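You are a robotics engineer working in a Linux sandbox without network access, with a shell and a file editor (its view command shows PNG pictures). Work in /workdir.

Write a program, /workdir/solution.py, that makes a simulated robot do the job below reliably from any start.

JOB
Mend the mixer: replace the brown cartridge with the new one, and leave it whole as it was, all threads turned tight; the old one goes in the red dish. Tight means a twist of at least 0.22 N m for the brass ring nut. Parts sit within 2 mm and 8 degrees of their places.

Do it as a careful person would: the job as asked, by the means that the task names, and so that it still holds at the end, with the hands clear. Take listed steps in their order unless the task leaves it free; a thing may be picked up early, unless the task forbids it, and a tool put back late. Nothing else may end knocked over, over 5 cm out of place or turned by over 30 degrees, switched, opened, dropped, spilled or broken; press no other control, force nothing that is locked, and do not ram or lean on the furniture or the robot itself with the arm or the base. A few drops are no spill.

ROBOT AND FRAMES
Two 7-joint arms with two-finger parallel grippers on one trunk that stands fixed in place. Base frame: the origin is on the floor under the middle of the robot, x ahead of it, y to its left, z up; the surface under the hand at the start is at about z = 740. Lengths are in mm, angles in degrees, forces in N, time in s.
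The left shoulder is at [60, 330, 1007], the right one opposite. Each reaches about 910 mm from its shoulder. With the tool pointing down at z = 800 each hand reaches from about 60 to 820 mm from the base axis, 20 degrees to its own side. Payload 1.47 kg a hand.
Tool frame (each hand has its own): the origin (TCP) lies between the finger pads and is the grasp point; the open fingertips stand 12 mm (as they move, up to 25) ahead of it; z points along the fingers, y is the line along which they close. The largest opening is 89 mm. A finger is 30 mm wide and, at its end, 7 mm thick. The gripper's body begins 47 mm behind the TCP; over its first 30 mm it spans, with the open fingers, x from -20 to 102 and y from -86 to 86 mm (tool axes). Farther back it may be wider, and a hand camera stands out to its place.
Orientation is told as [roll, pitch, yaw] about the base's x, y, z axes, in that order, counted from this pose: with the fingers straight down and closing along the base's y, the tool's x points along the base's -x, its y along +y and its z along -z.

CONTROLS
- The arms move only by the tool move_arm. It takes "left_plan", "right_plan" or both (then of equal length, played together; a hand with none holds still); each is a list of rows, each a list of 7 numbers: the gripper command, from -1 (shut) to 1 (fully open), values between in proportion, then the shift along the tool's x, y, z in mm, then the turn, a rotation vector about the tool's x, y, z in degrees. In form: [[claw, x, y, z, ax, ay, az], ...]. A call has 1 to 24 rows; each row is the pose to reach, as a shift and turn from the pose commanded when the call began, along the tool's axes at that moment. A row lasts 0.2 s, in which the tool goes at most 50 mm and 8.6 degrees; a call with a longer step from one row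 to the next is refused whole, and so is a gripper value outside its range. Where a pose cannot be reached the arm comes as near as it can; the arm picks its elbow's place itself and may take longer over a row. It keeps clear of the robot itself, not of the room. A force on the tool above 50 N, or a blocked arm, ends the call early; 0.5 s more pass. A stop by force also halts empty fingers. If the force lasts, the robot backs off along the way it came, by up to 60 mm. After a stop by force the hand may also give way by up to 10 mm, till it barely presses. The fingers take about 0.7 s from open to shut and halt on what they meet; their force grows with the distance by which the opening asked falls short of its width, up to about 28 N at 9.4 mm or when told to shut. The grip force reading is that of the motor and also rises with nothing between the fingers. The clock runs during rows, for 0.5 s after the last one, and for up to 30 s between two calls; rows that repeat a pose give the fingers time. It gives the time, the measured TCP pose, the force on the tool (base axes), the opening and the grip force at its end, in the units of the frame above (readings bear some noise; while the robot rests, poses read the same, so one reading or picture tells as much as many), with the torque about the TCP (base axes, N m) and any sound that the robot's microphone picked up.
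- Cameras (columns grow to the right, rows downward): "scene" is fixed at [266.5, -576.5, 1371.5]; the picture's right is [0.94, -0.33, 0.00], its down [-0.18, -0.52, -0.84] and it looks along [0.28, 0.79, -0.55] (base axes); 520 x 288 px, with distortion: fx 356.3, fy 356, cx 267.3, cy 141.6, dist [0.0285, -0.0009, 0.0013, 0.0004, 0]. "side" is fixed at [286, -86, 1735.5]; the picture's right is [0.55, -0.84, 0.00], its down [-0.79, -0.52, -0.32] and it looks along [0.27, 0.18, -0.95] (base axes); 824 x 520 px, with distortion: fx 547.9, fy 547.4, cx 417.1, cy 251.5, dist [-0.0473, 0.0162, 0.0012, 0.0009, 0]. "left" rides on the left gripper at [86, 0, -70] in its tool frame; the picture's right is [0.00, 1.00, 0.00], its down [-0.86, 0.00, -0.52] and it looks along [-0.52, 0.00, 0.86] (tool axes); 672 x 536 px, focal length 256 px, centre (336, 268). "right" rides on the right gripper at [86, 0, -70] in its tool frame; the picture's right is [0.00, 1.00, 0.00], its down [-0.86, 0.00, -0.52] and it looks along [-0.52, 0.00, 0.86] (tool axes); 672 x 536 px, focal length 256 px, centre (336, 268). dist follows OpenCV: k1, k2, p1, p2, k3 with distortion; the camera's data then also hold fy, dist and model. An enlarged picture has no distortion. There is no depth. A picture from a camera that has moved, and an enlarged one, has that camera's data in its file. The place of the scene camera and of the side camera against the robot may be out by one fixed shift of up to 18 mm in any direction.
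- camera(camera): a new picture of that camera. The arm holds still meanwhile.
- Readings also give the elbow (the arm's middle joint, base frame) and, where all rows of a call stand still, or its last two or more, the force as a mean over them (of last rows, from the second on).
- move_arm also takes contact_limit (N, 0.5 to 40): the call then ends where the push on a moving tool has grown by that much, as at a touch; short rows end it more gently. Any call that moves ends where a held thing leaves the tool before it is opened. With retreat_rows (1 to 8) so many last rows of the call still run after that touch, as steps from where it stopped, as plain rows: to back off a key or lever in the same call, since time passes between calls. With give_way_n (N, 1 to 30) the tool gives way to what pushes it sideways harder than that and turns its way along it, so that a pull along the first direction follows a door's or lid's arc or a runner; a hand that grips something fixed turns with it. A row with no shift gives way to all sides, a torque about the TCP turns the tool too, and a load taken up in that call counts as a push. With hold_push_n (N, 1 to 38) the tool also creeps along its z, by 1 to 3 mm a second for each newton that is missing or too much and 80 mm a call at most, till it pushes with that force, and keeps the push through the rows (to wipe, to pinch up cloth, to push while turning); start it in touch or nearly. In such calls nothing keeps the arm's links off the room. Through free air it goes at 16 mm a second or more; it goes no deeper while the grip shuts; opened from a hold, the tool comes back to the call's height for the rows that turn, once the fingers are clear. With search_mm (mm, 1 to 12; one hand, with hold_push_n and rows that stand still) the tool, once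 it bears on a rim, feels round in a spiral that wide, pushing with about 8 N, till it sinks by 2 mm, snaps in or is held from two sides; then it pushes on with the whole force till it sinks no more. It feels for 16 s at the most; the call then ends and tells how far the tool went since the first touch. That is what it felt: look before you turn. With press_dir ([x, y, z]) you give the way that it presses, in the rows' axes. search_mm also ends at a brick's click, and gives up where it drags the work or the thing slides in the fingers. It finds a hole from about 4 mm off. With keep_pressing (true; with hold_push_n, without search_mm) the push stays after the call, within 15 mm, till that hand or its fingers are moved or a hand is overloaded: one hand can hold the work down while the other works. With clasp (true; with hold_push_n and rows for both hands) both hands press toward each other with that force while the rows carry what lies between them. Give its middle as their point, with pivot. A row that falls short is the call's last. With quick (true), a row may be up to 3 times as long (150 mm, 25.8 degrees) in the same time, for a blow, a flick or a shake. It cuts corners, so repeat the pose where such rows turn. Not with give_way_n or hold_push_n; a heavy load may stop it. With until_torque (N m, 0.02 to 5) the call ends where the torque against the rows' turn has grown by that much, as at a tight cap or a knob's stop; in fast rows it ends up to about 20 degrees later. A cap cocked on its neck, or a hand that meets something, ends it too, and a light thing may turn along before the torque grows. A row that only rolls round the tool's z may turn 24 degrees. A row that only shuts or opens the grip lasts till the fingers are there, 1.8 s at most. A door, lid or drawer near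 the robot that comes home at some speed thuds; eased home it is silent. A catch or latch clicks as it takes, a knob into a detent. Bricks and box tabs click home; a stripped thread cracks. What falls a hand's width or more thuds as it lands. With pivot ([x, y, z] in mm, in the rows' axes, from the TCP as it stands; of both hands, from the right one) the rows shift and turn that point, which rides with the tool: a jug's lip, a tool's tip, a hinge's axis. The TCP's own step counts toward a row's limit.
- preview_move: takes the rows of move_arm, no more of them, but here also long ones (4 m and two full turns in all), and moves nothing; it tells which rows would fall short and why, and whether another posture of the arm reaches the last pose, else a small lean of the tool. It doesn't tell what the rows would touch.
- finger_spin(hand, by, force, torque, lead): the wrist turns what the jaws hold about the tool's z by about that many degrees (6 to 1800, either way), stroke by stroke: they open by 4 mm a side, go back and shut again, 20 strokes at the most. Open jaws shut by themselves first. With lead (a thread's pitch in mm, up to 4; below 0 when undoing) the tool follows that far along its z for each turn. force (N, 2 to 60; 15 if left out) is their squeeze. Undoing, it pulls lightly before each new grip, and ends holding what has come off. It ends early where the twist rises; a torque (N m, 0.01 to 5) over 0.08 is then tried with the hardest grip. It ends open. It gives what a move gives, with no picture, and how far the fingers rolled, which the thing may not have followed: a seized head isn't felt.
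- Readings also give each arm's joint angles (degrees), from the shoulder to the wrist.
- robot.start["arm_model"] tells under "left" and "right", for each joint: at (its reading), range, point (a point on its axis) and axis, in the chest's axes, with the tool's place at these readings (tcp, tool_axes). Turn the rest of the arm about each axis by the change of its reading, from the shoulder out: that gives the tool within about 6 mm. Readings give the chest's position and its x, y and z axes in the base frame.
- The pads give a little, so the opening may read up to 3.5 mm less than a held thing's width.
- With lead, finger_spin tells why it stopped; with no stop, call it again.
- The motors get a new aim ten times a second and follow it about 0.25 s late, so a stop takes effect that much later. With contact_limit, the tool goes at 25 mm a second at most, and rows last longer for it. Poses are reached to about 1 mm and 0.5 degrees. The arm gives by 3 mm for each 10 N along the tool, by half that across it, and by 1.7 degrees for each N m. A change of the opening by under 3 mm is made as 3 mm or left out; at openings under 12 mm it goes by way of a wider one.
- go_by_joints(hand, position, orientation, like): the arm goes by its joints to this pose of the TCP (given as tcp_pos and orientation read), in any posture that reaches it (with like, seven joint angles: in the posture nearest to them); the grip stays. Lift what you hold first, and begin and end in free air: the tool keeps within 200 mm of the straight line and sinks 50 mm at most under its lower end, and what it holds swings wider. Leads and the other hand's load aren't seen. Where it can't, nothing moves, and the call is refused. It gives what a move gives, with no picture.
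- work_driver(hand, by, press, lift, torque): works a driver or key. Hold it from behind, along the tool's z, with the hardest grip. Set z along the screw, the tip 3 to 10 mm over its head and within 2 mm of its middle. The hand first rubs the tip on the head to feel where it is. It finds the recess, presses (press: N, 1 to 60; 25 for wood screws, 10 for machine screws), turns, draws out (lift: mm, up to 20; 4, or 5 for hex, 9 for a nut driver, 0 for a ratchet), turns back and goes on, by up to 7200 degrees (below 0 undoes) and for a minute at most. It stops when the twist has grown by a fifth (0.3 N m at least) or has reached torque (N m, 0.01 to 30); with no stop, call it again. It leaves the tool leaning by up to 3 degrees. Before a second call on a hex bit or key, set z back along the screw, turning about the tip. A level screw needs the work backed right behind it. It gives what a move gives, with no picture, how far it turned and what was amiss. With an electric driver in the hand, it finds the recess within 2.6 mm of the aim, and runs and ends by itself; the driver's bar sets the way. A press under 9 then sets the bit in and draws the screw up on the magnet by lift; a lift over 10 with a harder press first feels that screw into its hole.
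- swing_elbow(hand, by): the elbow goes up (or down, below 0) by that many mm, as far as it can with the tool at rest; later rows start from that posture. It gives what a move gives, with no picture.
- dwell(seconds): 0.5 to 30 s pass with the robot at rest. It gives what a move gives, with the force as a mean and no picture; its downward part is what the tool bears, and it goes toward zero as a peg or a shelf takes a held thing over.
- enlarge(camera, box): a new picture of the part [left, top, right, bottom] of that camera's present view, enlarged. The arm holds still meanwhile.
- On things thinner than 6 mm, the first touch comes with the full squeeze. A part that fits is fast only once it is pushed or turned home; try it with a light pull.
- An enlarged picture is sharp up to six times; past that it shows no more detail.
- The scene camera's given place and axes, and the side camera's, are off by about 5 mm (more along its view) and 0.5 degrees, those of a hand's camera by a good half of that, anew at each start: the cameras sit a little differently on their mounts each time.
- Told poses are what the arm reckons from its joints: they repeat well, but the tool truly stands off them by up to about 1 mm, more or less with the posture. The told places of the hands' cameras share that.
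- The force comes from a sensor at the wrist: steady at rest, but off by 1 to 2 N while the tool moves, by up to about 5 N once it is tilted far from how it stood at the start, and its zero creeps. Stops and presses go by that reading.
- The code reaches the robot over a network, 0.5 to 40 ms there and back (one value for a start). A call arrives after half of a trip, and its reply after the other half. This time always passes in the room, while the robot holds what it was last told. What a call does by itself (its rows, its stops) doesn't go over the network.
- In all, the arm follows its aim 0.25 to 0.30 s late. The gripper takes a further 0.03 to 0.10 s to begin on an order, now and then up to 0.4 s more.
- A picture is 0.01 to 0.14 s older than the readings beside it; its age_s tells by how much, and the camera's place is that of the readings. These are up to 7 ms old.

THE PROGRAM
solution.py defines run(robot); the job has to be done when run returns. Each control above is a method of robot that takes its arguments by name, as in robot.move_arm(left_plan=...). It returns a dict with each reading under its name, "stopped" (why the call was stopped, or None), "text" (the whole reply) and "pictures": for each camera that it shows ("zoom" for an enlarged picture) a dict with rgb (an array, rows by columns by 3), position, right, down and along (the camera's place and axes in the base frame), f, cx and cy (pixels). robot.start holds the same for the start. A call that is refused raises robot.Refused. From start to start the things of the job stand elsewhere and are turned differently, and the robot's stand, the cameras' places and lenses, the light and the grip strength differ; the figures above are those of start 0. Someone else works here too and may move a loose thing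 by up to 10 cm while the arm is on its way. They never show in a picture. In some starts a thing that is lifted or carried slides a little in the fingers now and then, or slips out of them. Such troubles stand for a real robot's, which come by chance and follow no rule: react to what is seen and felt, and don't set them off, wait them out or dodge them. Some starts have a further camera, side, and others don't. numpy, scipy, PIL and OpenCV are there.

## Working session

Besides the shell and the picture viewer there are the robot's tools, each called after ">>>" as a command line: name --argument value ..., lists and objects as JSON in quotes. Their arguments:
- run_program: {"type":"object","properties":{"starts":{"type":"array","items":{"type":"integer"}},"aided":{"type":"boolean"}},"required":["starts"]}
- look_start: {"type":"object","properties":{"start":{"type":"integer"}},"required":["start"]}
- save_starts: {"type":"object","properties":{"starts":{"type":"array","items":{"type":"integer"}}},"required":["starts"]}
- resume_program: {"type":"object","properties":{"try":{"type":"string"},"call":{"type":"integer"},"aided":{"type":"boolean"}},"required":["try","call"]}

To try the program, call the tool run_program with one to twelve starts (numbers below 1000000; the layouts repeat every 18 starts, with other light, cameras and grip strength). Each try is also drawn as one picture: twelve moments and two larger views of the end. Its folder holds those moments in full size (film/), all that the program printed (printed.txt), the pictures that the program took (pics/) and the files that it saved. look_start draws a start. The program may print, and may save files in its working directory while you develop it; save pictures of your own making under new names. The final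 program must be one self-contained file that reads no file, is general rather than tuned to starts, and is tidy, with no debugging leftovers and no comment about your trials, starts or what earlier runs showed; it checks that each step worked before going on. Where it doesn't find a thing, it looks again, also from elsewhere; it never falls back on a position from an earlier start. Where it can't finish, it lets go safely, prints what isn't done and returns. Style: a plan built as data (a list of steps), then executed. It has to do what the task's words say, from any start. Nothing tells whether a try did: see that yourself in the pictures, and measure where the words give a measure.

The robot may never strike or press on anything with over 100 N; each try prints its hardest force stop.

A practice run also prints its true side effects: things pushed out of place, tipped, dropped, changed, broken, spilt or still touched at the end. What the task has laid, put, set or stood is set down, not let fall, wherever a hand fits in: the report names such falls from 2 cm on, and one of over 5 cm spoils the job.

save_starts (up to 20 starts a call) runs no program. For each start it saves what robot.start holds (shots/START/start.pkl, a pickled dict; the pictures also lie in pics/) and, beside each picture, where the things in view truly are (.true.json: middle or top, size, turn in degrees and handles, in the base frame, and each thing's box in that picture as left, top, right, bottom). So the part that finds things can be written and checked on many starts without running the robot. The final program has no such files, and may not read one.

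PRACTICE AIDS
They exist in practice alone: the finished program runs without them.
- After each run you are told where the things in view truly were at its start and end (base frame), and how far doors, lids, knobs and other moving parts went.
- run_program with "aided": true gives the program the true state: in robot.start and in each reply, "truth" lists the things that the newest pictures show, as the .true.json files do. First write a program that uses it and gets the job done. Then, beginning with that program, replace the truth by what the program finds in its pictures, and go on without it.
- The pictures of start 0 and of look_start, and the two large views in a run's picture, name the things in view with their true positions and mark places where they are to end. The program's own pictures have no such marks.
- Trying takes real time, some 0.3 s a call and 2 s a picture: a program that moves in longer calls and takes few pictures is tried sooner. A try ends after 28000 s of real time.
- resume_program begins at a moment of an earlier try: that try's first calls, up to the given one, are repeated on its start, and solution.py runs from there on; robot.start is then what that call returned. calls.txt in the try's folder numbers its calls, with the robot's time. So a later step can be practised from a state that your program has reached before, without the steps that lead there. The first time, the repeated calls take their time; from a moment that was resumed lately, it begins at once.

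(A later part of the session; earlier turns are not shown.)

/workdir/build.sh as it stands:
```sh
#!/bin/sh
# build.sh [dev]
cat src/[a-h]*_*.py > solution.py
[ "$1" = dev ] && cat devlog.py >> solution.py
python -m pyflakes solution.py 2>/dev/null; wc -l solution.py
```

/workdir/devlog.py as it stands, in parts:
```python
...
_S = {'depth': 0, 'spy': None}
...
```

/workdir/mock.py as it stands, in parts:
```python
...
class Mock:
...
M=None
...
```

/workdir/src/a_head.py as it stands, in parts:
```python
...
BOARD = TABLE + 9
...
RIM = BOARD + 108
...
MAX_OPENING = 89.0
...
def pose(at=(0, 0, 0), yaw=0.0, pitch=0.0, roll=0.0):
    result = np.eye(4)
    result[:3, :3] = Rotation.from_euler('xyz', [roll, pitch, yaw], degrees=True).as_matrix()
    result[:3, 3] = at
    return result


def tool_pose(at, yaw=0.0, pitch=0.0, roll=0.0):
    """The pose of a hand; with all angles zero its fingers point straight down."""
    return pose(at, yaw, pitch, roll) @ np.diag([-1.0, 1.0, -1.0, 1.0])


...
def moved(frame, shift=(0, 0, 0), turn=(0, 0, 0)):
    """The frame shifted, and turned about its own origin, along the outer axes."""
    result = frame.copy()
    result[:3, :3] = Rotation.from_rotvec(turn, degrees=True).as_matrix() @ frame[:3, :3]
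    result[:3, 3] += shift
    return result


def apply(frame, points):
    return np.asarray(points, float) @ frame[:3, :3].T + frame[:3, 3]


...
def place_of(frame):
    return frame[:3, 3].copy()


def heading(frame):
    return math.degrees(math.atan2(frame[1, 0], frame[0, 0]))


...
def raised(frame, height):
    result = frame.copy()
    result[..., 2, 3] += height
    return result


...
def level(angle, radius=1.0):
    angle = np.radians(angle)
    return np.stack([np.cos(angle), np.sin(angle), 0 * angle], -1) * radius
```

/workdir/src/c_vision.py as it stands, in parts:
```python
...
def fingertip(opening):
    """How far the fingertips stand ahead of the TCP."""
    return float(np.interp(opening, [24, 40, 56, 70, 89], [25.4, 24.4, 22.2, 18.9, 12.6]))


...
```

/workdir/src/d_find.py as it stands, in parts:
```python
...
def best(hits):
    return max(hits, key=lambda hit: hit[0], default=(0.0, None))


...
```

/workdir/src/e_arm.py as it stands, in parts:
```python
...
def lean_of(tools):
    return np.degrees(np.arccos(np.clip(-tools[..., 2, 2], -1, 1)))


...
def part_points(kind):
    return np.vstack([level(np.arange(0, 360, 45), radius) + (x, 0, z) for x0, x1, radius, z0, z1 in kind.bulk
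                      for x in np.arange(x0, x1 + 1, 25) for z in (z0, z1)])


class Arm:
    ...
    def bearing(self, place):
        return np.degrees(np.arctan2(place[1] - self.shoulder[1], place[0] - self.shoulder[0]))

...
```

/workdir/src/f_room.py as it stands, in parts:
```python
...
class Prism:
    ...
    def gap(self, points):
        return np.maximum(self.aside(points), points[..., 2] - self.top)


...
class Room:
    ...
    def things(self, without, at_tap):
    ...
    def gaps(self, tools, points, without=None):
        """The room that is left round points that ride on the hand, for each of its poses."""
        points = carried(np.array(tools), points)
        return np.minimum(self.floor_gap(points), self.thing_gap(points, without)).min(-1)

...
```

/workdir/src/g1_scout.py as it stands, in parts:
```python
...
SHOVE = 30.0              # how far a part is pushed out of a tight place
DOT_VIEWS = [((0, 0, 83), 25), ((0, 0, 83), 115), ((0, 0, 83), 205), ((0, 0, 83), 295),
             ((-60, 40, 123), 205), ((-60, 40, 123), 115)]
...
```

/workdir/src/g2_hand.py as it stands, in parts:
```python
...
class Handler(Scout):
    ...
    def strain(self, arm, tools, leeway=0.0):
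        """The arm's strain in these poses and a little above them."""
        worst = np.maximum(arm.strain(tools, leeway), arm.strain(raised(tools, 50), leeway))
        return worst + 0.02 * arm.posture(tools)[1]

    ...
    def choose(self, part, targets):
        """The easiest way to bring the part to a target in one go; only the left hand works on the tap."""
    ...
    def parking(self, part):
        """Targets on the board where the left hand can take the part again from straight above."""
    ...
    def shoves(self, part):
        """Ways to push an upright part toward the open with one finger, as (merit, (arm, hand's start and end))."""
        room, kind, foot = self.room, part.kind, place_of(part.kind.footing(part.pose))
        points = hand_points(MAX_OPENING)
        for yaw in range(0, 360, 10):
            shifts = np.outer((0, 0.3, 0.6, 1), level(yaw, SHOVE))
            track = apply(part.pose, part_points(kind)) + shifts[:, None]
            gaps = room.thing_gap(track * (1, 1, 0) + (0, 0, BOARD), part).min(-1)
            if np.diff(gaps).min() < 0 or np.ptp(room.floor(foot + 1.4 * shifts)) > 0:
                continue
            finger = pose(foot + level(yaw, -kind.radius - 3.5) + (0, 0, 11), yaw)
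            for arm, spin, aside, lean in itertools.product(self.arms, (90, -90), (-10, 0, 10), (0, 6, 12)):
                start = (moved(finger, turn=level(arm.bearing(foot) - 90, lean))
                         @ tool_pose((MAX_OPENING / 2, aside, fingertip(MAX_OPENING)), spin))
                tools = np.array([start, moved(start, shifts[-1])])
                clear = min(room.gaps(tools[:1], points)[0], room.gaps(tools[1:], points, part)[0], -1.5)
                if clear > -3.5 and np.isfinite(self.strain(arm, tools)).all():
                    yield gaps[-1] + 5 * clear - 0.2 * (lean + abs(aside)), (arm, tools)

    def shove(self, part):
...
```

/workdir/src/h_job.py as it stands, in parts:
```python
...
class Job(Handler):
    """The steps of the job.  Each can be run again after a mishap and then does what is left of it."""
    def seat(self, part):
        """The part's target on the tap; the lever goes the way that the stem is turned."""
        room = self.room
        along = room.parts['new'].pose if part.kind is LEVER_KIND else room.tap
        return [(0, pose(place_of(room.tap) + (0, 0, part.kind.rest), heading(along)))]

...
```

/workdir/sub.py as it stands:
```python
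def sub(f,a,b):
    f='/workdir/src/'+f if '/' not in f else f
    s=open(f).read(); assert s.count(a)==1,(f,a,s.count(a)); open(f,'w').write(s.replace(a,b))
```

```bash
cd /workdir; sed -n 9,50p runs/021_start17/trace.txt | cut -c1-220; cat /tmp/fz24/trace.txt | tail -30 | cut -c1-200
```

```text
   7  582.5   = inspect_tap -> 
   7  582.5   locate(lever)
   7  582.5   choose(lever, list1) -> None
   7  582.5   parking(lever) -> list300
   7  582.5   choose(lever, list300) -> None
   7  582.5   shove(lever)
   9  593.6     travel(left, T[732.0, 254.4, 808.1, -150.0, 0.0, 0.0], 89.00) -> None at T[731.2, 255.4, 807.7, -150.1, -0.3, -0.1] w 88.4 F [0.2, 0.0, 0.6] tw 0.01 
  10  593.6     find_part(lever, P[732.6, 233.4, 749.0, -164.7, 0.0]) -> (0.84, P[732.3, 233.7, 749.5, -165.7, 0.0])
  11  594.9     settle(left, T[731.7, 254.7, 808.6, -150.0, 0.0, 0.0]) -> None at T[732.0, 254.8, 808.8, -150.1, -0.3, -0.1] w 88.4 F [0.2, 0.2, 0.5] tw 0.01 
  12  597.3     touch(left, P[731.7, 254.7, 773.1, 30.0, 180.0], 4, 4) -> False at P[731.8, 254.3, 772.8, 29.9, 179.7] w 88.4 F [0.2, 0.1, 0.5] tw 0.02 
  13  599.4     touch(left, P[716.7, 280.7, 773.1, 30.0, 180.0], 6, 4) -> False at P[716.5, 280.8, 772.9, 30.0, 179.7] w 88.4 F [1.0, -0.4, 0.9] tw 0.02 
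  14  600.3   locate(lever)
  16  608.2     travel(left, T[732.6, 233.4, 959.0, 21.8, 0.0, 0.0], 89.00) -> None at T[732.3, 232.2, 958.4, 22.0, -0.3, 0.0] w 88.4 F [0.6, 0.1, 0.7] tw 0.01 
  17  608.2     candidates(lever, 0, [732.6, 233.4, 769.0]) -> list5
  18  608.2     find_part(lever, P[716.6, 255.4, 749.0, 179.6, 0.0]) -> (0.81, P[716.3, 255.0, 749.2, -147.6, 0.0])
  18  608.2   choose(lever, list1) -> None
  18  608.2   parking(lever) -> list300
  18  608.2   choose(lever, list300) -> Move(47 left hold T[-4.3, -2.5, 28.8, -150.0, 12.0, 0.0] -> P[680.4, 314.4, 749.0, -150.0, 0.0])
  18  608.2   pick(lever, Move(47 left hold T[-4.3, -2.5, 28.8, -150.0, 12.0, 0.0] -> P[680.4, 314.4, 749.0, -150.0, 0.0]))
  19  613.8     travel(left, T[718.6, 259.4, 813.5, 62.4, 12.0, 0.0], 66.80) -> None at T[718.2, 258.8, 813.5, 62.6, 11.8, 0.1] w 66.4 F [0.4, 0.2, 0.6] tw 0.00 
  20  613.8     find_part(lever, P[716.3, 255.0, 749.2, -147.6, 0.0]) -> (0.82, P[715.6, 255.2, 749.3, -145.9, 0.0])
  21  615.2     settle(left, T[717.8, 259.6, 813.6, 64.1, 12.0, 0.0], 1.20) -> None at T[718.5, 259.5, 813.7, 64.1, 12.3, 0.0] w 66.4 F [0.5, -0.1, 0.7] tw 0.00 
  22  617.3     touch(left, T[717.8, 259.6, 778.1, 64.1, 12.0, 0.0], 5, 5) -> False at T[718.2, 259.7, 777.9, 64.1, 12.3, 0.0] w 66.4 F [0.5, 0.0, 0.7] tw 0.00 
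  23  617.3     find_part(lever, P[715.6, 255.2, 749.3, -145.9, 0.0]) -> (0.79, P[715.8, 254.8, 749.0, -146.4, 0.0])
  24  618.7     settle(left, T[718.0, 259.2, 777.8, 63.6, 12.0, 0.0]) -> None at T[718.0, 259.5, 778.0, 63.7, 11.8, 0.1] w 66.4 F [0.5, 0.0, 0.8] tw 0.01 
  25  620.0     grip(left, 0) -> None at T[718.2, 259.5, 778.2, 63.7, 11.7, 0.1] w 44.4 F [0.5, 0.1, 0.8] tw 0.01 
  25  620.0     lift(left, lever, 35.00)
  26  622.3       touch(left, T[718.0, 259.2, 812.8, 63.6, 12.0, 0.0], 16, 4) -> False at T[717.3, 259.0, 812.4, 63.6, 11.7, 0.0] w 44.4 F [0.5, 0.2, -0.7] tw 0.00 
  27  622.3       find_in_hand(P[714.9, 254.3, 783.2, -146.5, 0.1]) -> (0.76, P[715.2, 254.3, 783.1, -146.5, 0.1])
  27  622.3       look_in_hand(left) -> True hold T[-4.3, -2.7, 29.3, -149.9, 11.6, -0.0]
  27  622.3     = lift -> True
  27  622.3   = pick -> True
  27  622.3   put(left)
  28  625.0     travel(left, T[682.8, 318.9, 813.3, 60.1, 11.6, -0.0]) -> None at T[682.5, 319.4, 813.6, 60.0, 11.4, -0.2] w 44.4 F [0.7, -0.1, -0.5] tw -0.01 
  29  625.0     find_in_hand(P[680.3, 314.9, 784.2, -150.0, 0.3]) -> (0.75, P[680.4, 315.0, 784.2, -150.3, 0.6])
  29  625.0     look_in_hand(left) -> True hold T[-4.3, -2.7, 29.3, -149.6, 11.9, 0.2]
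  31  630.4     touch(left, T[682.8, 318.9, 767.3, 60.4, 11.9, 0.2], 3, 2.50) -> True at T[682.6, 318.5, 778.1, 60.3, 11.6, 0.1] w 44.4 F [0.4, 0.3, 0.7] tw 0.00 
  31  630.4     lower(left, T[682.8, 318.9, 778.3, 60.4, 11.9, 0.2], 4) -> -0.22 at T[682.6, 318.5, 778.1, 60.3, 11.6, 0.1] w 44.4 F [0.4, 0.3, 0.7] tw 0.00 
  31  630.4     release(left, P[680.4, 314.4, 749.0, -150.0, 0.0])
  32  631.8       grip(left, 66.80) -> None at T[682.6, 318.5, 778.1, 60.3, 11.6, 0.1] w 66.9 F [0.6, 0.3, 0.7] tw 0.00 
  34  632.7     find_part(lever, P[680.4, 314.4, 749.0, -150.0, 0.0]) -> (0.85, P[680.2, 314.2, 749.1, -149.6, 0.0])
  34  632.7   = put -> True
 277  419.1   shove(lever)
 277  419.1   !! shove: Trouble('no hand can get at the lever')
 277  419.1   locate(lever)
 277  419.1   inspect_tap()
 278  419.8     travel(left, T[677.0, 140.0, 940.0, 7.9, 0.0, 0.0], 89.00) -> None at T[677.0, 140.0, 940.0, 7.9, 0.0, 0.0] w 89.0 F [0, 0, 0] tw 0.00 snap
 279  419.8     find_flat(BLOCK, P[677.0, 140.0, 857.0, 180.0, 0.0], 12, 6) -> (0.90, P[677.0, 140.0, 857.0, 180.0, 0.0])
 280  419.8     find_on_tap(dome, P[677.0, 140.0, 857.0, 180.0, 0.0]) -> (0.90, P[677.0, 140.0, 858.0, 180.0, 0.0])
 280  419.8   = inspect_tap -> 
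 280  419.8   locate(lever)
 280  419.8   choose(lever, list1) -> None
 280  419.8   parking(lever) -> list300
 280  419.8   choose(lever, list300) -> None
 280  419.8   shove(lever)
 280  419.8   !! shove: Trouble('no hand can get at the lever')
 280  419.8   locate(lever)
 280  419.8   inspect_tap()
 281  420.5     travel(left, T[677.0, 140.0, 940.0, 7.9, 0.0, 0.0], 89.00) -> None at T[677.0, 140.0, 940.0, 7.9, 0.0, 0.0] w 89.0 F [0, 0, 0] tw 0.00 snap
 282  420.5     find_flat(BLOCK, P[677.0, 140.0, 857.0, 180.0, 0.0], 12, 6) -> (0.90, P[677.0, 140.0, 857.0, 180.0, 0.0])
 283  420.5     find_on_tap(dome, P[677.0, 140.0, 857.0, 180.0, 0.0]) -> (0.90, P[677.0, 140.0, 858.0, 180.0, 0.0])
 283  420.5   = inspect_tap -> 
 283  420.5   locate(lever)
 283  420.5   choose(lever, list1) -> None
 283  420.5   parking(lever) -> list300
 283  420.5   choose(lever, list300) -> None
 283  420.5   shove(lever)
 283  420.5   !! shove: Trouble('no hand can get at the lever')
 283  420.5 = carry_out -> 
 283  420.5 carry_out(take the hands away)
 284  425.4   travel(left, T[330.2, 330.1, 1096.9, 30.0, 0.0, 0.0], 89.00) -> None at T[330.2, 330.1, 1096.9, 30.0, 0.0, 0.0] w 89.0 F [0, 0, 0] tw 0.00 snap
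 285  426.1   travel(right, T[330.2, -329.9, 1096.9, -30.0, 0.0, 0.0], 89.00) -> None at T[330.2, -329.9, 1096.9, -30.0, 0.0, 0.0] w 89.0 F [0, 0, 0] tw 0.00 
```

```bash
cd /workdir; python - <<'E'
from sub import sub
sub('g2_hand.py','''            for arm, spin, aside, lean in itertools.product(self.arms, (90, -90), (-10, 0, 10), (0, 6, 12)):
                start = (moved(finger, turn=level(arm.bearing(foot) - 90, lean))
                         @ tool_pose((MAX_OPENING / 2, aside, fingertip(MAX_OPENING)), spin))
                tools = np.array([start, moved(start, shifts[-1])])
                clear = min(room.gaps(tools[:1], points)[0], room.gaps(tools[1:], points, part)[0], -1.5)
                if clear > -3.5 and np.isfinite(self.strain(arm, tools)).all():
                    yield gaps[-1] + 5 * clear - 0.2 * (lean + abs(aside)), (arm, tools)
''','''            for arm, spin, aside, (pitch, roll) in itertools.product(self.arms, (90, -90), (-10, 0, 10), SHOVE_LEANS):
                start = (finger @ pose((0, aside, 0), 0, pitch, roll)
                         @ tool_pose((MAX_OPENING / 2, 0, fingertip(MAX_OPENING)), spin))
                tools = np.array([start, moved(start, shifts[-1])])
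                if np.isfinite(self.strain(arm, tools)).all():
                    clear = min(room.gaps(tools[:1], points)[0], room.gaps(tools[1:], points, part)[0], -1.5)
                    if clear > -3.5:
                        yield gaps[-1] + 5 * clear - 0.2 * (lean_of(start) + abs(aside)), (arm, tools)
''')
sub('g1_scout.py','''DOT_VIEWS =''','''SHOVE_LEANS = list(itertools.product((0, -10), (0, -20, 20)))
DOT_VIEWS =''')
E
cat > t35.py <<'E'
# all tight lever placements: can it be taken or shoved?
exec(open('mock.py').read().split("if __name__")[0])
rng=np.random.default_rng(int(sys.argv[1]));n=bad=0
while n<int(sys.argv[2]):
    st=int(rng.choice([0,1,2,3,5,6,7,9,10,11,12,13,14,15,16]));M=Mock(st);job=Job(M);R=job.room;R.tap,R.board,R.dish=M.tap,M.board,M.dish
    for k in ('new','nut','dome'): R.parts[k].pose=raised(R.tap,R.parts[k].kind.seat)
    p=R.parts['lever'];_S['spy']=type('S',(),{'log':[0],'t':0})
    f=R.tap@pose((rng.uniform(-65,105),rng.choice([-1,1])*rng.uniform(82,100),BOARD-RIM),rng.uniform(-35,35) if rng.random()<.7 else rng.uniform(0,360))
    P=apply(f,part_points(p.kind))*(1,1,0)+(0,0,BOARD)
    if min(t.gap(P).min() for t in R.things(p,False))<0: continue
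    p.pose=f;n+=1;log=[];t0=time.time()
    for k in range(5):
        if job.choose(p,job.seat(p)) or job.choose(p,job.parking(p)): break
        _,way=best(job.shoves(p))
        if not way: log.append('FAIL');bad+=1;break
        d=place_of(way[1][1]-way[1][0])*26/30;p.pose=moved(p.pose,d);log.append((way[0].side[0],*np.round(d[:2]).tolist(),round(float(lean_of(way[1][0])))))
    if log: print(st,np.round(R.tap[:2,3]),np.round(place_of(f)-place_of(R.tap))[:2],round(heading(f)),log,'%.0f s'%(time.time()-t0),flush=True)
print(n,bad)
E
(OMP_NUM_THREADS=1 timeout 560 python t35.py 1 30 > /tmp/f1.txt 2>&1 &  OMP_NUM_THREADS=1 timeout 560 python t35.py 2 30 > /tmp/f2.txt 2>&1; wait); cat /tmp/f1.txt /tmp/f2.txt | cut -c1-230
```

```text
15 [677. 140.] [-76.  89.] 147 [('l', 20.0, 17.0, 0)] 2 s
1 [677.  40.] [42. 89.] 163 [('l', -20.0, 17.0, 0)] 2 s
0 [577.  90.] [ 17. -91.] 166 [('l', -20.0, -17.0, 10)] 3 s
1 [677.  40.] [-27. -87.] -147 [('l', -26.0, 0.0, 0), 'FAIL'] 4 s
7 [527. 190.] [ 45. -93.] 41 ['FAIL'] 1 s
13 [627.  90.] [ 58. -92.] 149 [('r', -9.0, -24.0, 0)] 2 s
7 [527. 190.] [-80. -93.] -156 [('l', -17.0, -20.0, 0)] 2 s
10 [627. 190.] [-22. -96.] -158 [('l', -26.0, 0.0, 0), ('l', -23.0, -13.0, 22)] 3 s
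9 [627.  90.] [-80.  98.] -10 [('l', 0.0, 26.0, 0)] 2 s
16 [577. 140.] [28. 94.] 167 [('l', -17.0, 20.0, 0)] 2 s
15 [677. 140.] [-17.  98.] -174 [('l', -5.0, 26.0, 0)] 2 s
1 [677.  40.] [ 23. -96.] -157 [('r', -26.0, 0.0, 0), ('l', -26.0, 0.0, 0)] 2 s
5 [527.  40.] [-75.  85.] 167 [('l', -23.0, 13.0, 22)] 2 s
0 [577.  90.] [ 35. -89.] 163 [('l', -23.0, -13.0, 0), ('l', -23.0, -13.0, 10)] 8 s
10 [627. 190.] [47. 93.] -164 [('l', -17.0, 20.0, 0)] 1 s
13 [627.  90.] [ 1. 90.] 177 [('l', -20.0, 17.0, 0)] 3 s
3 [577. -10.] [-78. -95.] 176 [('l', -20.0, -17.0, 0)] 3 s
10 [627. 190.] [46. 86.] 167 [('l', -20.0, 17.0, 0)] 2 s
12 [627. -10.] [-36. -99.] -180 [('l', -23.0, -13.0, 0)] 2 s
10 [627. 190.] [-18.  86.] -180 [('l', -23.0, 13.0, 0), ('l', 0.0, 26.0, 0)] 4 s
5 [527.  40.] [ 15. -96.] 155 [('l', -17.0, -20.0, 10)] 5 s
16 [577. 140.] [ 33. -89.] -156 [('r', -23.0, -13.0, 22)] 2 s
30 2
14 [627.  90.] [14. 97.] -173 [('l', -13.0, 23.0, 0)] 3 s
14 [627.  90.] [ 33. -83.] -169 [('r', -24.0, -9.0, 22), ('l', -20.0, -17.0, 10)] 4 s
5 [527.  40.] [ 39. -90.] 175 [('l', -20.0, -17.0, 10)] 3 s
3 [577. -10.] [-99. -94.] 158 [('l', -17.0, -20.0, 0)] 1 s
15 [677. 140.] [-15. -94.] 152 [('l', -23.0, -13.0, 0)] 3 s
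7 [527. 190.] [-23.  93.] -22 [('l', 20.0, 17.0, 0)] 3 s
9 [627.  90.] [-39. -97.] -167 [('r', -23.0, -13.0, 22)] 2 s
11 [627.  40.] [-24.  86.] 148 [('l', -26.0, 0.0, 0), ('l', -26.0, 0.0, 0), ('l', -26.0, 0.0, 0)] 9 s
12 [627. -10.] [-36. -96.] 159 [('l', -23.0, -13.0, 0)] 3 s
14 [627.  90.] [ 48. -90.] -172 [('l', -23.0, -13.0, 0)] 1 s
11 [627.  40.] [-94. -96.] -172 [('l', -20.0, -17.0, 0)] 1 s
2 [577.  90.] [-99. -86.] -176 [('l', 9.0, -24.0, 0)] 2 s
1 [677.  40.] [15. 99.] -175 [('l', -5.0, 26.0, 0)] 2 s
9 [627.  90.] [-11. -88.] 172 [('l', -23.0, -13.0, 0), ('l', -23.0, -13.0, 0)] 4 s
16 [577. 140.] [-24.  82.] 160 ['FAIL'] 2 s
13 [627.  90.] [14. 93.] -151 [('l', -17.0, 20.0, 0)] 3 s
7 [527. 190.] [ 55. -86.] -161 [('l', -17.0, -20.0, 22)] 2 s
12 [627. -10.] [34. 90.] -152 [('l', -20.0, 17.0, 0)] 3 s
16 [577. 140.] [22. 93.] 176 [('l', -17.0, 20.0, 0)] 2 s
11 [627.  40.] [-56. -85.] 165 [('l', -23.0, -13.0, 0)] 3 s
7 [527. 190.] [-14.  97.] -147 [('l', -13.0, 23.0, 0)] 3 s
2 [577.  90.] [ 23. -94.] -166 [('l', -20.0, -17.0, 10)] 2 s
11 [627.  40.] [-15.  93.] -167 [('l', -20.0, 17.0, 0)] 3 s
30 1
```

```bash
cd /workdir; ./build.sh dev; cat dev_tumble.py >> solution.py
```

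```text
1854 solution.py
```

>>> run_program --starts '[25,9,13]' --aided true

```text
start 25: the program ran to its end; ended at 421 s after 227 calls; force stops 0; side effects: none; picture: runs/022_start25/film.png
truly, at the start (base frame, mm): new cartridge middle [505.0, 85.0, 787.0], turned -156.0 degrees; chrome dome cover middle [527.0, 190.0, 867.0], turned -90.0 degrees; chrome mixer lever middle [496.0, 190.0, 891.0], turned -90.0 degrees; red dish top [475.0, -22.0, 753.0], turned -90.0 degrees; mixer tap body middle [503.0, 190.0, 803.0], turned -90.0 degrees; red dish middle [475.0, -22.0, 760.0], turned -90.0 degrees; blue work board middle [505.0, 190.0, 744.0], turned -90.0 degrees
truly, at the end (base frame, mm): new cartridge middle [505.0, 85.0, 787.0], turned -156.0 degrees; brass ring nut middle [557.0, 430.0, 769.0], turned -27.0 degrees; chrome dome cover middle [429.0, 417.0, 759.0], turned -121.0 degrees; chrome mixer lever middle [547.0, 368.0, 762.0], turned -89.0 degrees; brown cartridge middle [526.0, 190.0, 857.0], turned -90.0 degrees; red dish top [475.0, -22.0, 753.0], turned -90.0 degrees; yellow duster middle [520.0, -557.0, 979.0], its own corners [[513.0, -457.0, 892.0], [506.0, -651.0, 898.0], [537.0, -646.0, 898.0], [522.0, -457.0, 905.0]], 8% lying open; mixer tap body middle [503.0, 190.0, 803.0], turned -90.0 degrees; blue work board middle [505.0, 190.0, 744.0], turned -90.0 degrees
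lay nut: the jaws missed the ring nut
Not done: lay nut; put the old cartridge in the dish; set the new cartridge in; screw the ring nut tight; snap the dome on; snap the lever on; see that the old cartridge is in the dish.

start 9: the program ran to its end; ended at 328 s after 172 calls; force stops 0; side effects: none; picture: runs/022_start9/film.png
truly, at the start (base frame, mm): new cartridge middle [702.0, -61.0, 787.0], turned -143.0 degrees; chrome dome cover middle [627.0, 90.0, 867.0], turned -90.0 degrees; chrome mixer lever middle [596.0, 90.0, 891.0], turned -90.0 degrees; red dish top [575.0, -122.0, 753.0], turned -90.0 degrees; mixer tap body middle [603.0, 90.0, 803.0], turned -90.0 degrees; blue work board middle [605.0, 90.0, 744.0], turned -90.0 degrees; red dish middle [575.0, -122.0, 760.0], turned -90.0 degrees
truly, at the end (base frame, mm): new cartridge middle [679.0, 264.0, 787.0], turned -160.0 degrees; brass ring nut middle [530.0, 340.0, 760.0], turned 31.0 degrees; chrome dome cover middle [623.0, 320.0, 759.0], turned -110.0 degrees; chrome mixer lever middle [549.0, 263.0, 762.0], turned -90.0 degrees; brown cartridge middle [626.0, 90.0, 857.0], turned -90.0 degrees; red dish top [575.0, -122.0, 753.0], turned -90.0 degrees
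lay dome: the dome cannot be set down where it should go
Not done: lay dome; lay nut; put the old cartridge in the dish; set the new cartridge in; screw the ring nut tight; snap the dome on; snap the lever on; see that the old cartridge is in the dish.

start 13: the program ran to its end; ended at 1014 s after 574 calls; force stops 0; side effects: none; picture: runs/022_start13/film.png
truly, at the start (base frame, mm): new cartridge middle [696.0, -62.0, 787.0], turned -100.0 degrees; chrome dome cover middle [627.0, 90.0, 867.0], turned -90.0 degrees; chrome mixer lever middle [596.0, 90.0, 891.0], turned -90.0 degrees; red dish top [575.0, -122.0, 753.0], turned -90.0 degrees; red dish middle [575.0, -122.0, 760.0], turned -90.0 degrees; mixer tap body middle [603.0, 90.0, 803.0], turned -90.0 degrees; blue work board middle [605.0, 90.0, 744.0], turned -90.0 degrees
truly, at the end (base frame, mm): new cartridge middle [627.0, 89.0, 857.0], turned -93.0 degrees; chrome dome cover middle [628.0, 90.0, 867.0], turned -49.0 degrees; chrome mixer lever middle [596.0, 91.0, 891.0], turned -92.0 degrees; brown cartridge middle [570.0, -124.0, 791.0], turned -89.0 degrees; red dish top [575.0, -122.0, 753.0], turned -90.0 degrees
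The mixer is mended and the old cartridge is in the dish.
```

```bash
cd /workdir; for s in 25 9; do echo == $s; awk '/carry_out\(lay dome/{f=1} f' runs/022_start$s/trace.txt | grep -v "settle(\|parking(\|INHAND\|CONF\|TOUR" | cut -c1-200 | tail -48; done
```

```text
== 25
 182  328.9     find_part(dome, P[429.2, 419.5, 749.0, 180.0, 0.0]) -> (0.45, P[429.6, 420.7, 749.1, 180.0, 0.0])
 182  328.9     find_part(dome, P[429.2, 419.5, 769.0, -0.0, 180.0]) -> (0.76, P[429.5, 417.8, 769.2, -0.0, 180.0])
 182  328.9 carry_out(lay nut)
 182  328.9   turning_places(ring nut, 1) -> list192
 182  328.9   choose(ring nut, list192) -> Move(207 left hold T[-5.5, 9.5, 30.0, 120.0, 54.0, 0.0] -> P[551.5, 454.5, 769.0, -80.0, 90.0])
 182  328.9   pick(ring nut, Move(207 left hold T[-5.5, 9.5, 30.0, 120.0, 54.0, 0.0] -> P[551.5, 454.5, 769.0, -80.0, 90.0]))
 183  336.9     travel(left, T[433.7, 328.5, 808.9, 59.9, 54.0, 0.0], 60.60) -> None at T[433.6, 328.9, 808.8, 59.6, 54.1, 0.0] w 60.8 F [-0.4, 0.1, -0.5] tw 0.06 poppop
 184  336.9     find_part(ring nut, P[428.2, 319.0, 748.8, -60.1, 0.0]) -> (0.95, P[428.1, 318.9, 748.7, -60.0, 0.0])
 185  339.1     touch(left, T[433.6, 328.4, 778.7, 60.0, 54.0, 0.0], 5, 5) -> False at T[433.3, 328.1, 779.1, 59.6, 54.1, 0.0] w 60.8 F [-0.1, 0.3, -0.3] tw 0.04 poppop
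 186  339.1     find_part(ring nut, P[428.1, 318.9, 748.7, -60.0, 0.0]) -> (0.96, P[428.0, 318.8, 748.6, -60.2, 0.0])
 187  340.7     grip(left, 0) -> None at T[433.5, 328.3, 779.1, 59.6, 54.0, -0.1] w 38.8 F [-0.2, 0.2, 0.0] tw 0.03 poppop
 187  340.7     lift(left, ring nut, 35.00)
 188  343.0       touch(left, T[433.6, 328.4, 813.7, 60.0, 54.0, 0.0], 7, 4) -> False at T[433.2, 328.4, 814.3, 59.6, 54.0, 0.0] w 38.8 F [-0.2, 0.3, -0.8] tw 0.04 poppop
 189  343.0   = pick -> True
 189  343.0   put(left)
 190  348.5     travel(left, T[556.7, 424.4, 815.0, 99.8, -36.0, 0.2]) -> None at T[556.3, 423.8, 814.8, 99.2, -35.7, 0.5] w 38.8 F [-0.4, 0.3, -0.8] tw -0.02 poppop
 193  353.2     touch(left, T[556.7, 424.4, 769.0, 99.8, -36.0, 0.2], 3, 2.50) -> True at T[556.4, 424.0, 777.9, 99.7, -36.0, 0.3] w 38.8 F [-0.3, 0.5, 0.2] tw -0.03 poppop
 193  353.2     lower(left, T[556.7, 424.4, 780.0, 99.8, -36.0, 0.2], 4) -> -2.08 at T[556.4, 424.0, 777.9, 99.7, -36.0, 0.3] w 38.8 F [-0.3, 0.5, 0.2] tw -0.03 poppop
 193  353.2     release(left, P[551.5, 454.5, 769.0, -80.0, 90.0])
 194  354.6       grip(left, 60.60) -> None at T[556.4, 424.0, 777.9, 99.7, -36.0, 0.3] w 60.8 F [-0.4, 0.5, 0.1] tw -0.02 poppop
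 196  355.7     find_part(ring nut, P[551.5, 454.5, 769.0, -80.0, 90.0]) -> (0.83, P[551.5, 452.2, 768.8, -79.8, 90.0])
 196  355.7   = put -> True
 197  360.7   travel(left, T[551.5, 452.2, 959.0, 44.0, 0.0, 0.0], 89.00) -> None at T[551.9, 453.5, 959.2, 44.1, 0.0, -0.3] w 88.8 F [-0.2, -0.1, 0.0] tw -0.01 poppop
 199  360.7   find_part(ring nut, P[551.5, 452.2, 768.8, -79.8, 90.0]) -> (0.67, P[551.9, 451.8, 768.8, -80.1, 90.0])
 199  360.7   find_part(ring nut, P[555.6, 429.6, 768.8, 100.2, 90.0]) -> (0.53, P[555.7, 429.8, 768.8, 100.0, 90.0])
 200  364.9   travel(left, T[551.5, 452.2, 959.0, 134.0, 0.0, 0.0], 89.00) -> None at T[551.9, 452.5, 958.8, 133.8, 0.1, 0.0] w 88.8 F [-0.3, 0.4, -0.1] tw 0.00 poppop
 202  364.9   find_part(ring nut, P[551.5, 452.2, 768.8, -79.8, 90.0]) -> (0.73, P[551.7, 451.3, 768.8, -80.0, 90.0])
 203  369.0   travel(left, T[621.5, 362.2, 959.0, 33.3, 0.0, 0.0], 89.00) -> None at T[621.7, 362.7, 959.3, 33.3, 0.2, -0.1] w 88.8 F [-0.1, 0.6, -0.2] tw -0.01 poppop
 205  369.0   find_part(ring nut, P[551.5, 452.2, 768.8, -79.8, 90.0]) -> (0.78, P[551.8, 451.7, 768.9, -80.3, 90.0])
 207  378.6   travel(left, T[551.5, 452.2, 959.0, -46.0, 0.0, 0.0], 89.00) -> None at T[552.0, 452.2, 958.4, -46.0, 0.0, 0.1] w 88.8 F [-0.2, 0.5, -0.2] tw 0.00 poppop
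 209  378.6   find_part(ring nut, P[551.5, 452.2, 768.8, -79.8, 90.0]) -> (0.79, P[552.0, 451.8, 768.9, -80.4, 90.0])
 211  385.7   travel(left, T[621.5, 362.2, 959.0, 123.3, 0.0, 0.0], 89.00) -> None at T[621.6, 362.9, 959.1, 123.3, 0.1, -0.0] w 88.8 F [-0.3, 0.3, -0.2] tw 0.00 poppop
 212  389.4   travel(left, T[551.5, 452.2, 959.0, -136.0, 0.0, 0.0], 89.00) -> None at T[551.5, 452.4, 959.2, -136.1, 0.1, 0.0] w 88.8 F [-0.1, 0.1, -0.3] tw -0.01 poppop
 214  389.4   find_part(ring nut, P[551.5, 452.2, 768.8, -79.8, 90.0]) -> (0.83, P[551.6, 451.4, 768.9, -80.1, 90.0])
 214  389.4   locate(ring nut)
 214  389.4   choose(ring nut, list288) -> Move(126 left hold T[-18.0, -5.8, 40.6, 18.0, -33.0, 0.0] -> P[580.3, 68.3, 749.0, 60.0, 0.0]) cpu 6.0
 214  389.4   pick(ring nut, Move(126 left hold T[-18.0, -5.8, 40.6, 18.0, -33.0, 0.0] -> P[580.3, 68.3, 749.0, 60.0, 0.0]))
 216  403.1     travel(left, T[554.2, 470.6, 839.8, 125.7, 52.9, 30.8], 62.00) -> None at T[553.9, 471.0, 839.4, 125.7, 52.8, 30.8] w 62.0 F [-0.1, 0.5, 0.1] tw 0.00 poppop
 217  403.1     find_part(ring nut, P[551.5, 452.2, 768.8, -79.8, 90.0]) -> (0.80, P[551.8, 451.8, 768.9, -80.2, 90.0])
 218  406.1     touch(left, T[554.5, 470.1, 786.9, 125.2, 52.9, 30.8], 5, 5) -> False at T[554.4, 470.6, 786.9, 125.2, 52.8, 30.9] w 62.0 F [-0.2, 0.0, -0.2] tw 0.02 poppop
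 219  406.1     find_part(ring nut, P[551.8, 451.8, 768.9, -80.2, 90.0]) -> (0.83, P[551.7, 451.5, 769.0, -80.3, 90.0])
 222  409.3     grip(left, 0) -> None at T[554.3, 470.3, 787.1, 125.2, 53.5, 30.8] w 0.0 F [-0.4, 1.1, 2.1] tw -0.03 poppop
 223  410.6     grip(left, 62.00) -> None at T[554.0, 470.2, 786.7, 125.0, 53.3, 30.7] w 62.0 F [-0.3, 0.1, 0.3] tw 0.02 poppop
 224  411.7   !! pick: Trouble('the jaws missed the ring nut')
 224  411.7 = carry_out -> 
 224  411.7 carry_out(take the hands away)
 226  419.2   travel(left, T[330.0, 330.0, 1097.1, 30.0, 0.0, 0.0], 89.00) -> None at T[330.3, 329.3, 1097.8, 30.1, -0.1, 0.0] w 88.8 F [-0.1, 0.5, -0.1] tw -0.01 poppop
 227  421.0   travel(right, T[330.0, -330.0, 1097.1, -30.0, 0.0, 0.0], 89.00) -> None at T[330.3, -329.9, 1097.2, -29.9, -0.1, -0.3] w 88.8 F [0.0, 0.0, 0.0] tw -0.01 
== 9
 134  252.8 carry_out(lay dome)
 134  252.8   turning_places(dome, 1) -> list216
 134  252.8   choose(dome, list216) -> Move(168 left hold T[0.0, -4.5, 30.9, 90.0, -42.0, 0.0] -> P[687.6, -30.9, 773.5, -140.0, 90.0])
 134  252.8   pick(dome, Move(168 left hold T[0.0, -4.5, 30.9, 90.0, -42.0, 0.0] -> P[687.6, -30.9, 773.5, -140.0, 90.0]))
 135  258.0     travel(left, T[629.6, 342.0, 808.9, -90.0, -42.0, 0.0], 69.20) -> None at T[629.5, 341.7, 808.8, -90.0, -42.1, -0.2] w 68.6 F [0.9, 0.6, -0.2] tw -0.09 poppop
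 136  258.0     find_part(dome, P[629.6, 337.5, 748.9, -180.0, 0.0]) -> (0.87, P[629.8, 337.5, 748.6, 180.0, 0.0])
 137  260.1     touch(left, T[629.8, 342.0, 779.6, -90.0, -42.0, 0.0], 5, 5) -> False at T[629.4, 342.1, 779.4, -90.0, -42.0, -0.2] w 68.6 F [0.9, 1.2, 0.1] tw -0.09 poppop
 138  260.1     find_part(dome, P[629.8, 337.5, 748.6, 180.0, 0.0]) -> (0.71, P[629.4, 333.2, 748.7, -180.0, 0.0])
 138  260.1     find_part(dome, P[629.8, 337.5, 768.6, -0.0, 180.0]) -> (0.49, P[629.8, 336.3, 768.5, -0.0, 180.0])
 142  264.1     grip(left, 0) -> None at T[629.4, 337.2, 780.0, -89.5, -41.6, 0.0] w 47.2 F [1.0, 0.7, -0.2] tw -0.09 poppop
 142  264.1     lift(left, dome, 35.00)
 143  266.4       touch(left, T[629.4, 337.8, 814.6, -90.0, -42.0, 0.0], 16, 4) -> False at T[629.3, 337.4, 814.5, -89.5, -41.6, -0.1] w 47.2 F [0.9, 0.5, -0.7] tw -0.08 poppop
 144  266.4   = pick -> True
 144  266.4   put(left)
 146  274.2     travel(left, T[663.6, -51.0, 812.4, -139.4, 48.4, 0.8]) -> None at T[665.5, -50.8, 810.9, -139.3, 48.7, 0.6] w 47.2 F [0.6, 0.8, -0.8] tw -0.02 poppop
 149  277.5     touch(left, T[663.6, -51.0, 766.4, -139.4, 48.4, 0.8], 3, 2.50) -> True at T[665.6, -51.4, 793.6, -139.4, 48.8, 0.6] w 47.2 F [0.9, 0.8, 0.2] tw -0.02 poppop
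 150  278.6     touch(left, T[665.6, -51.4, 766.4, -139.4, 48.8, 0.6], 3, 2.50) -> True at T[665.6, -51.4, 793.6, -139.3, 48.8, 0.7] w 47.2 F [0.8, 0.8, 0.5] tw -0.01 poppop
 150  278.6     lower(left, T[663.6, -51.0, 777.4, -139.4, 48.4, 0.8], 4) -> 16.17 at T[665.6, -51.4, 793.6, -139.3, 48.8, 0.7] w 47.2 F [0.8, 0.8, 0.5] tw -0.01 poppop
 153  290.2     travel(left, T[558.6, 208.7, 812.5, 80.6, 48.4, 0.8]) -> None at T[558.3, 208.4, 812.3, 80.8, 48.7, 1.1] w 47.2 F [0.7, 0.5, -0.4] tw -0.07 poppop
 156  293.6     touch(left, T[558.6, 208.7, 766.5, 80.6, 48.4, 0.8], 3, 2.50) -> True at T[558.7, 209.2, 793.4, 80.8, 48.7, 1.1] w 47.2 F [0.7, 0.4, 0.0] tw -0.08 poppop
 157  294.7     touch(left, T[558.7, 209.2, 766.5, 80.8, 48.7, 1.1], 3, 2.50) -> True at T[558.7, 209.4, 793.4, 80.8, 48.7, 1.1] w 47.2 F [0.8, 0.6, 0.2] tw -0.08 poppop
 157  294.7     lower(left, T[558.6, 208.7, 777.5, 80.6, 48.4, 0.8], 4) -> 15.90 at T[558.7, 209.4, 793.4, 80.8, 48.7, 1.1] w 47.2 F [0.8, 0.6, 0.2] tw -0.08 poppop
 158  295.6   !! put: Trouble('the dome cannot be set down where it should go')
 158  295.6 = carry_out -> 
 158  295.6 carry_out(take the hands away)
 158  295.6   put(left)
 160  303.3     travel(left, T[631.2, 341.4, 815.4, -109.5, -41.6, 0.0]) -> None at T[630.9, 340.7, 815.6, -109.7, -41.3, 0.2] w 47.2 F [0.6, 0.3, -0.3] tw -0.04 poppop
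 161  303.3     find_in_hand(P[629.7, 337.1, 784.3, 159.9, 0.3]) -> (0.61, P[627.4, 330.1, 783.0, 160.0, 25.2])
 161  303.3     look_in_hand(left) -> True hold T[0.4, -24.0, 24.8, 90.5, -66.5, 0.0]
 162  306.5     travel(left, T[633.4, 348.2, 827.2, -109.7, -41.3, 0.2]) -> None at T[632.6, 347.3, 827.7, -109.7, -41.3, 0.2] w 47.2 F [0.7, 0.4, -0.5] tw -0.05 poppop
 163  306.5     find_in_hand(P[629.1, 336.7, 795.1, 160.0, 25.2]) -> (0.56, P[633.5, 347.8, 793.5, 160.0, 33.0])
 163  306.5     look_in_hand(left) -> True hold P[0.8, -18.0, 29.1, 90.5, 105.7]
 165  312.5     touch(left, T[629.0, 337.2, 785.6, -109.7, -41.3, 0.2], 3, 2.50) -> False at T[629.0, 336.0, 786.2, -109.6, -41.0, 0.1] w 47.2 F [0.7, 0.6, -0.4] tw -0.04 poppop
 165  312.5     lower(left, T[629.0, 337.2, 796.6, -109.7, -41.3, 0.2], 4) -> -10.41 at T[629.0, 336.0, 786.2, -109.6, -41.0, 0.1] w 47.2 F [0.7, 0.6, -0.4] tw -0.04 poppop
 165  312.5     release(left, P[629.9, 337.7, 749.0, 160.0, 0.0])
 166  313.7       grip(left, 69.20) -> None at T[628.9, 335.9, 786.1, -109.6, -41.0, 0.1] w 69.3 F [0.6, 0.6, -0.2] tw -0.03 poppop
 168  314.6     find_part(dome, P[629.9, 337.7, 749.0, 160.0, 0.0]) -> (0.34, P[626.6, 330.2, 749.1, 160.0, 0.0])
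 168  314.6     find_part(dome, P[629.9, 337.7, 769.0, -20.0, 180.0]) -> (0.29, P[625.2, 328.3, 769.0, -20.0, 180.0])
 168  314.6   = put -> False
 171  326.5   travel(left, T[330.1, 329.9, 1096.9, 30.0, 0.0, 0.0], 89.00) -> None at T[329.1, 331.1, 1096.4, 30.2, 0.0, -0.2] w 88.8 F [0.6, 0.6, -0.2] tw 0.01 poppop
 172  328.3   travel(right, T[330.1, -330.1, 1096.9, -30.0, 0.0, 0.0], 89.00) -> None at T[330.0, -330.1, 1097.3, -29.9, -0.1, -0.1] w 88.8 F [0.2, 0.1, -0.3] tw 0.00 
```

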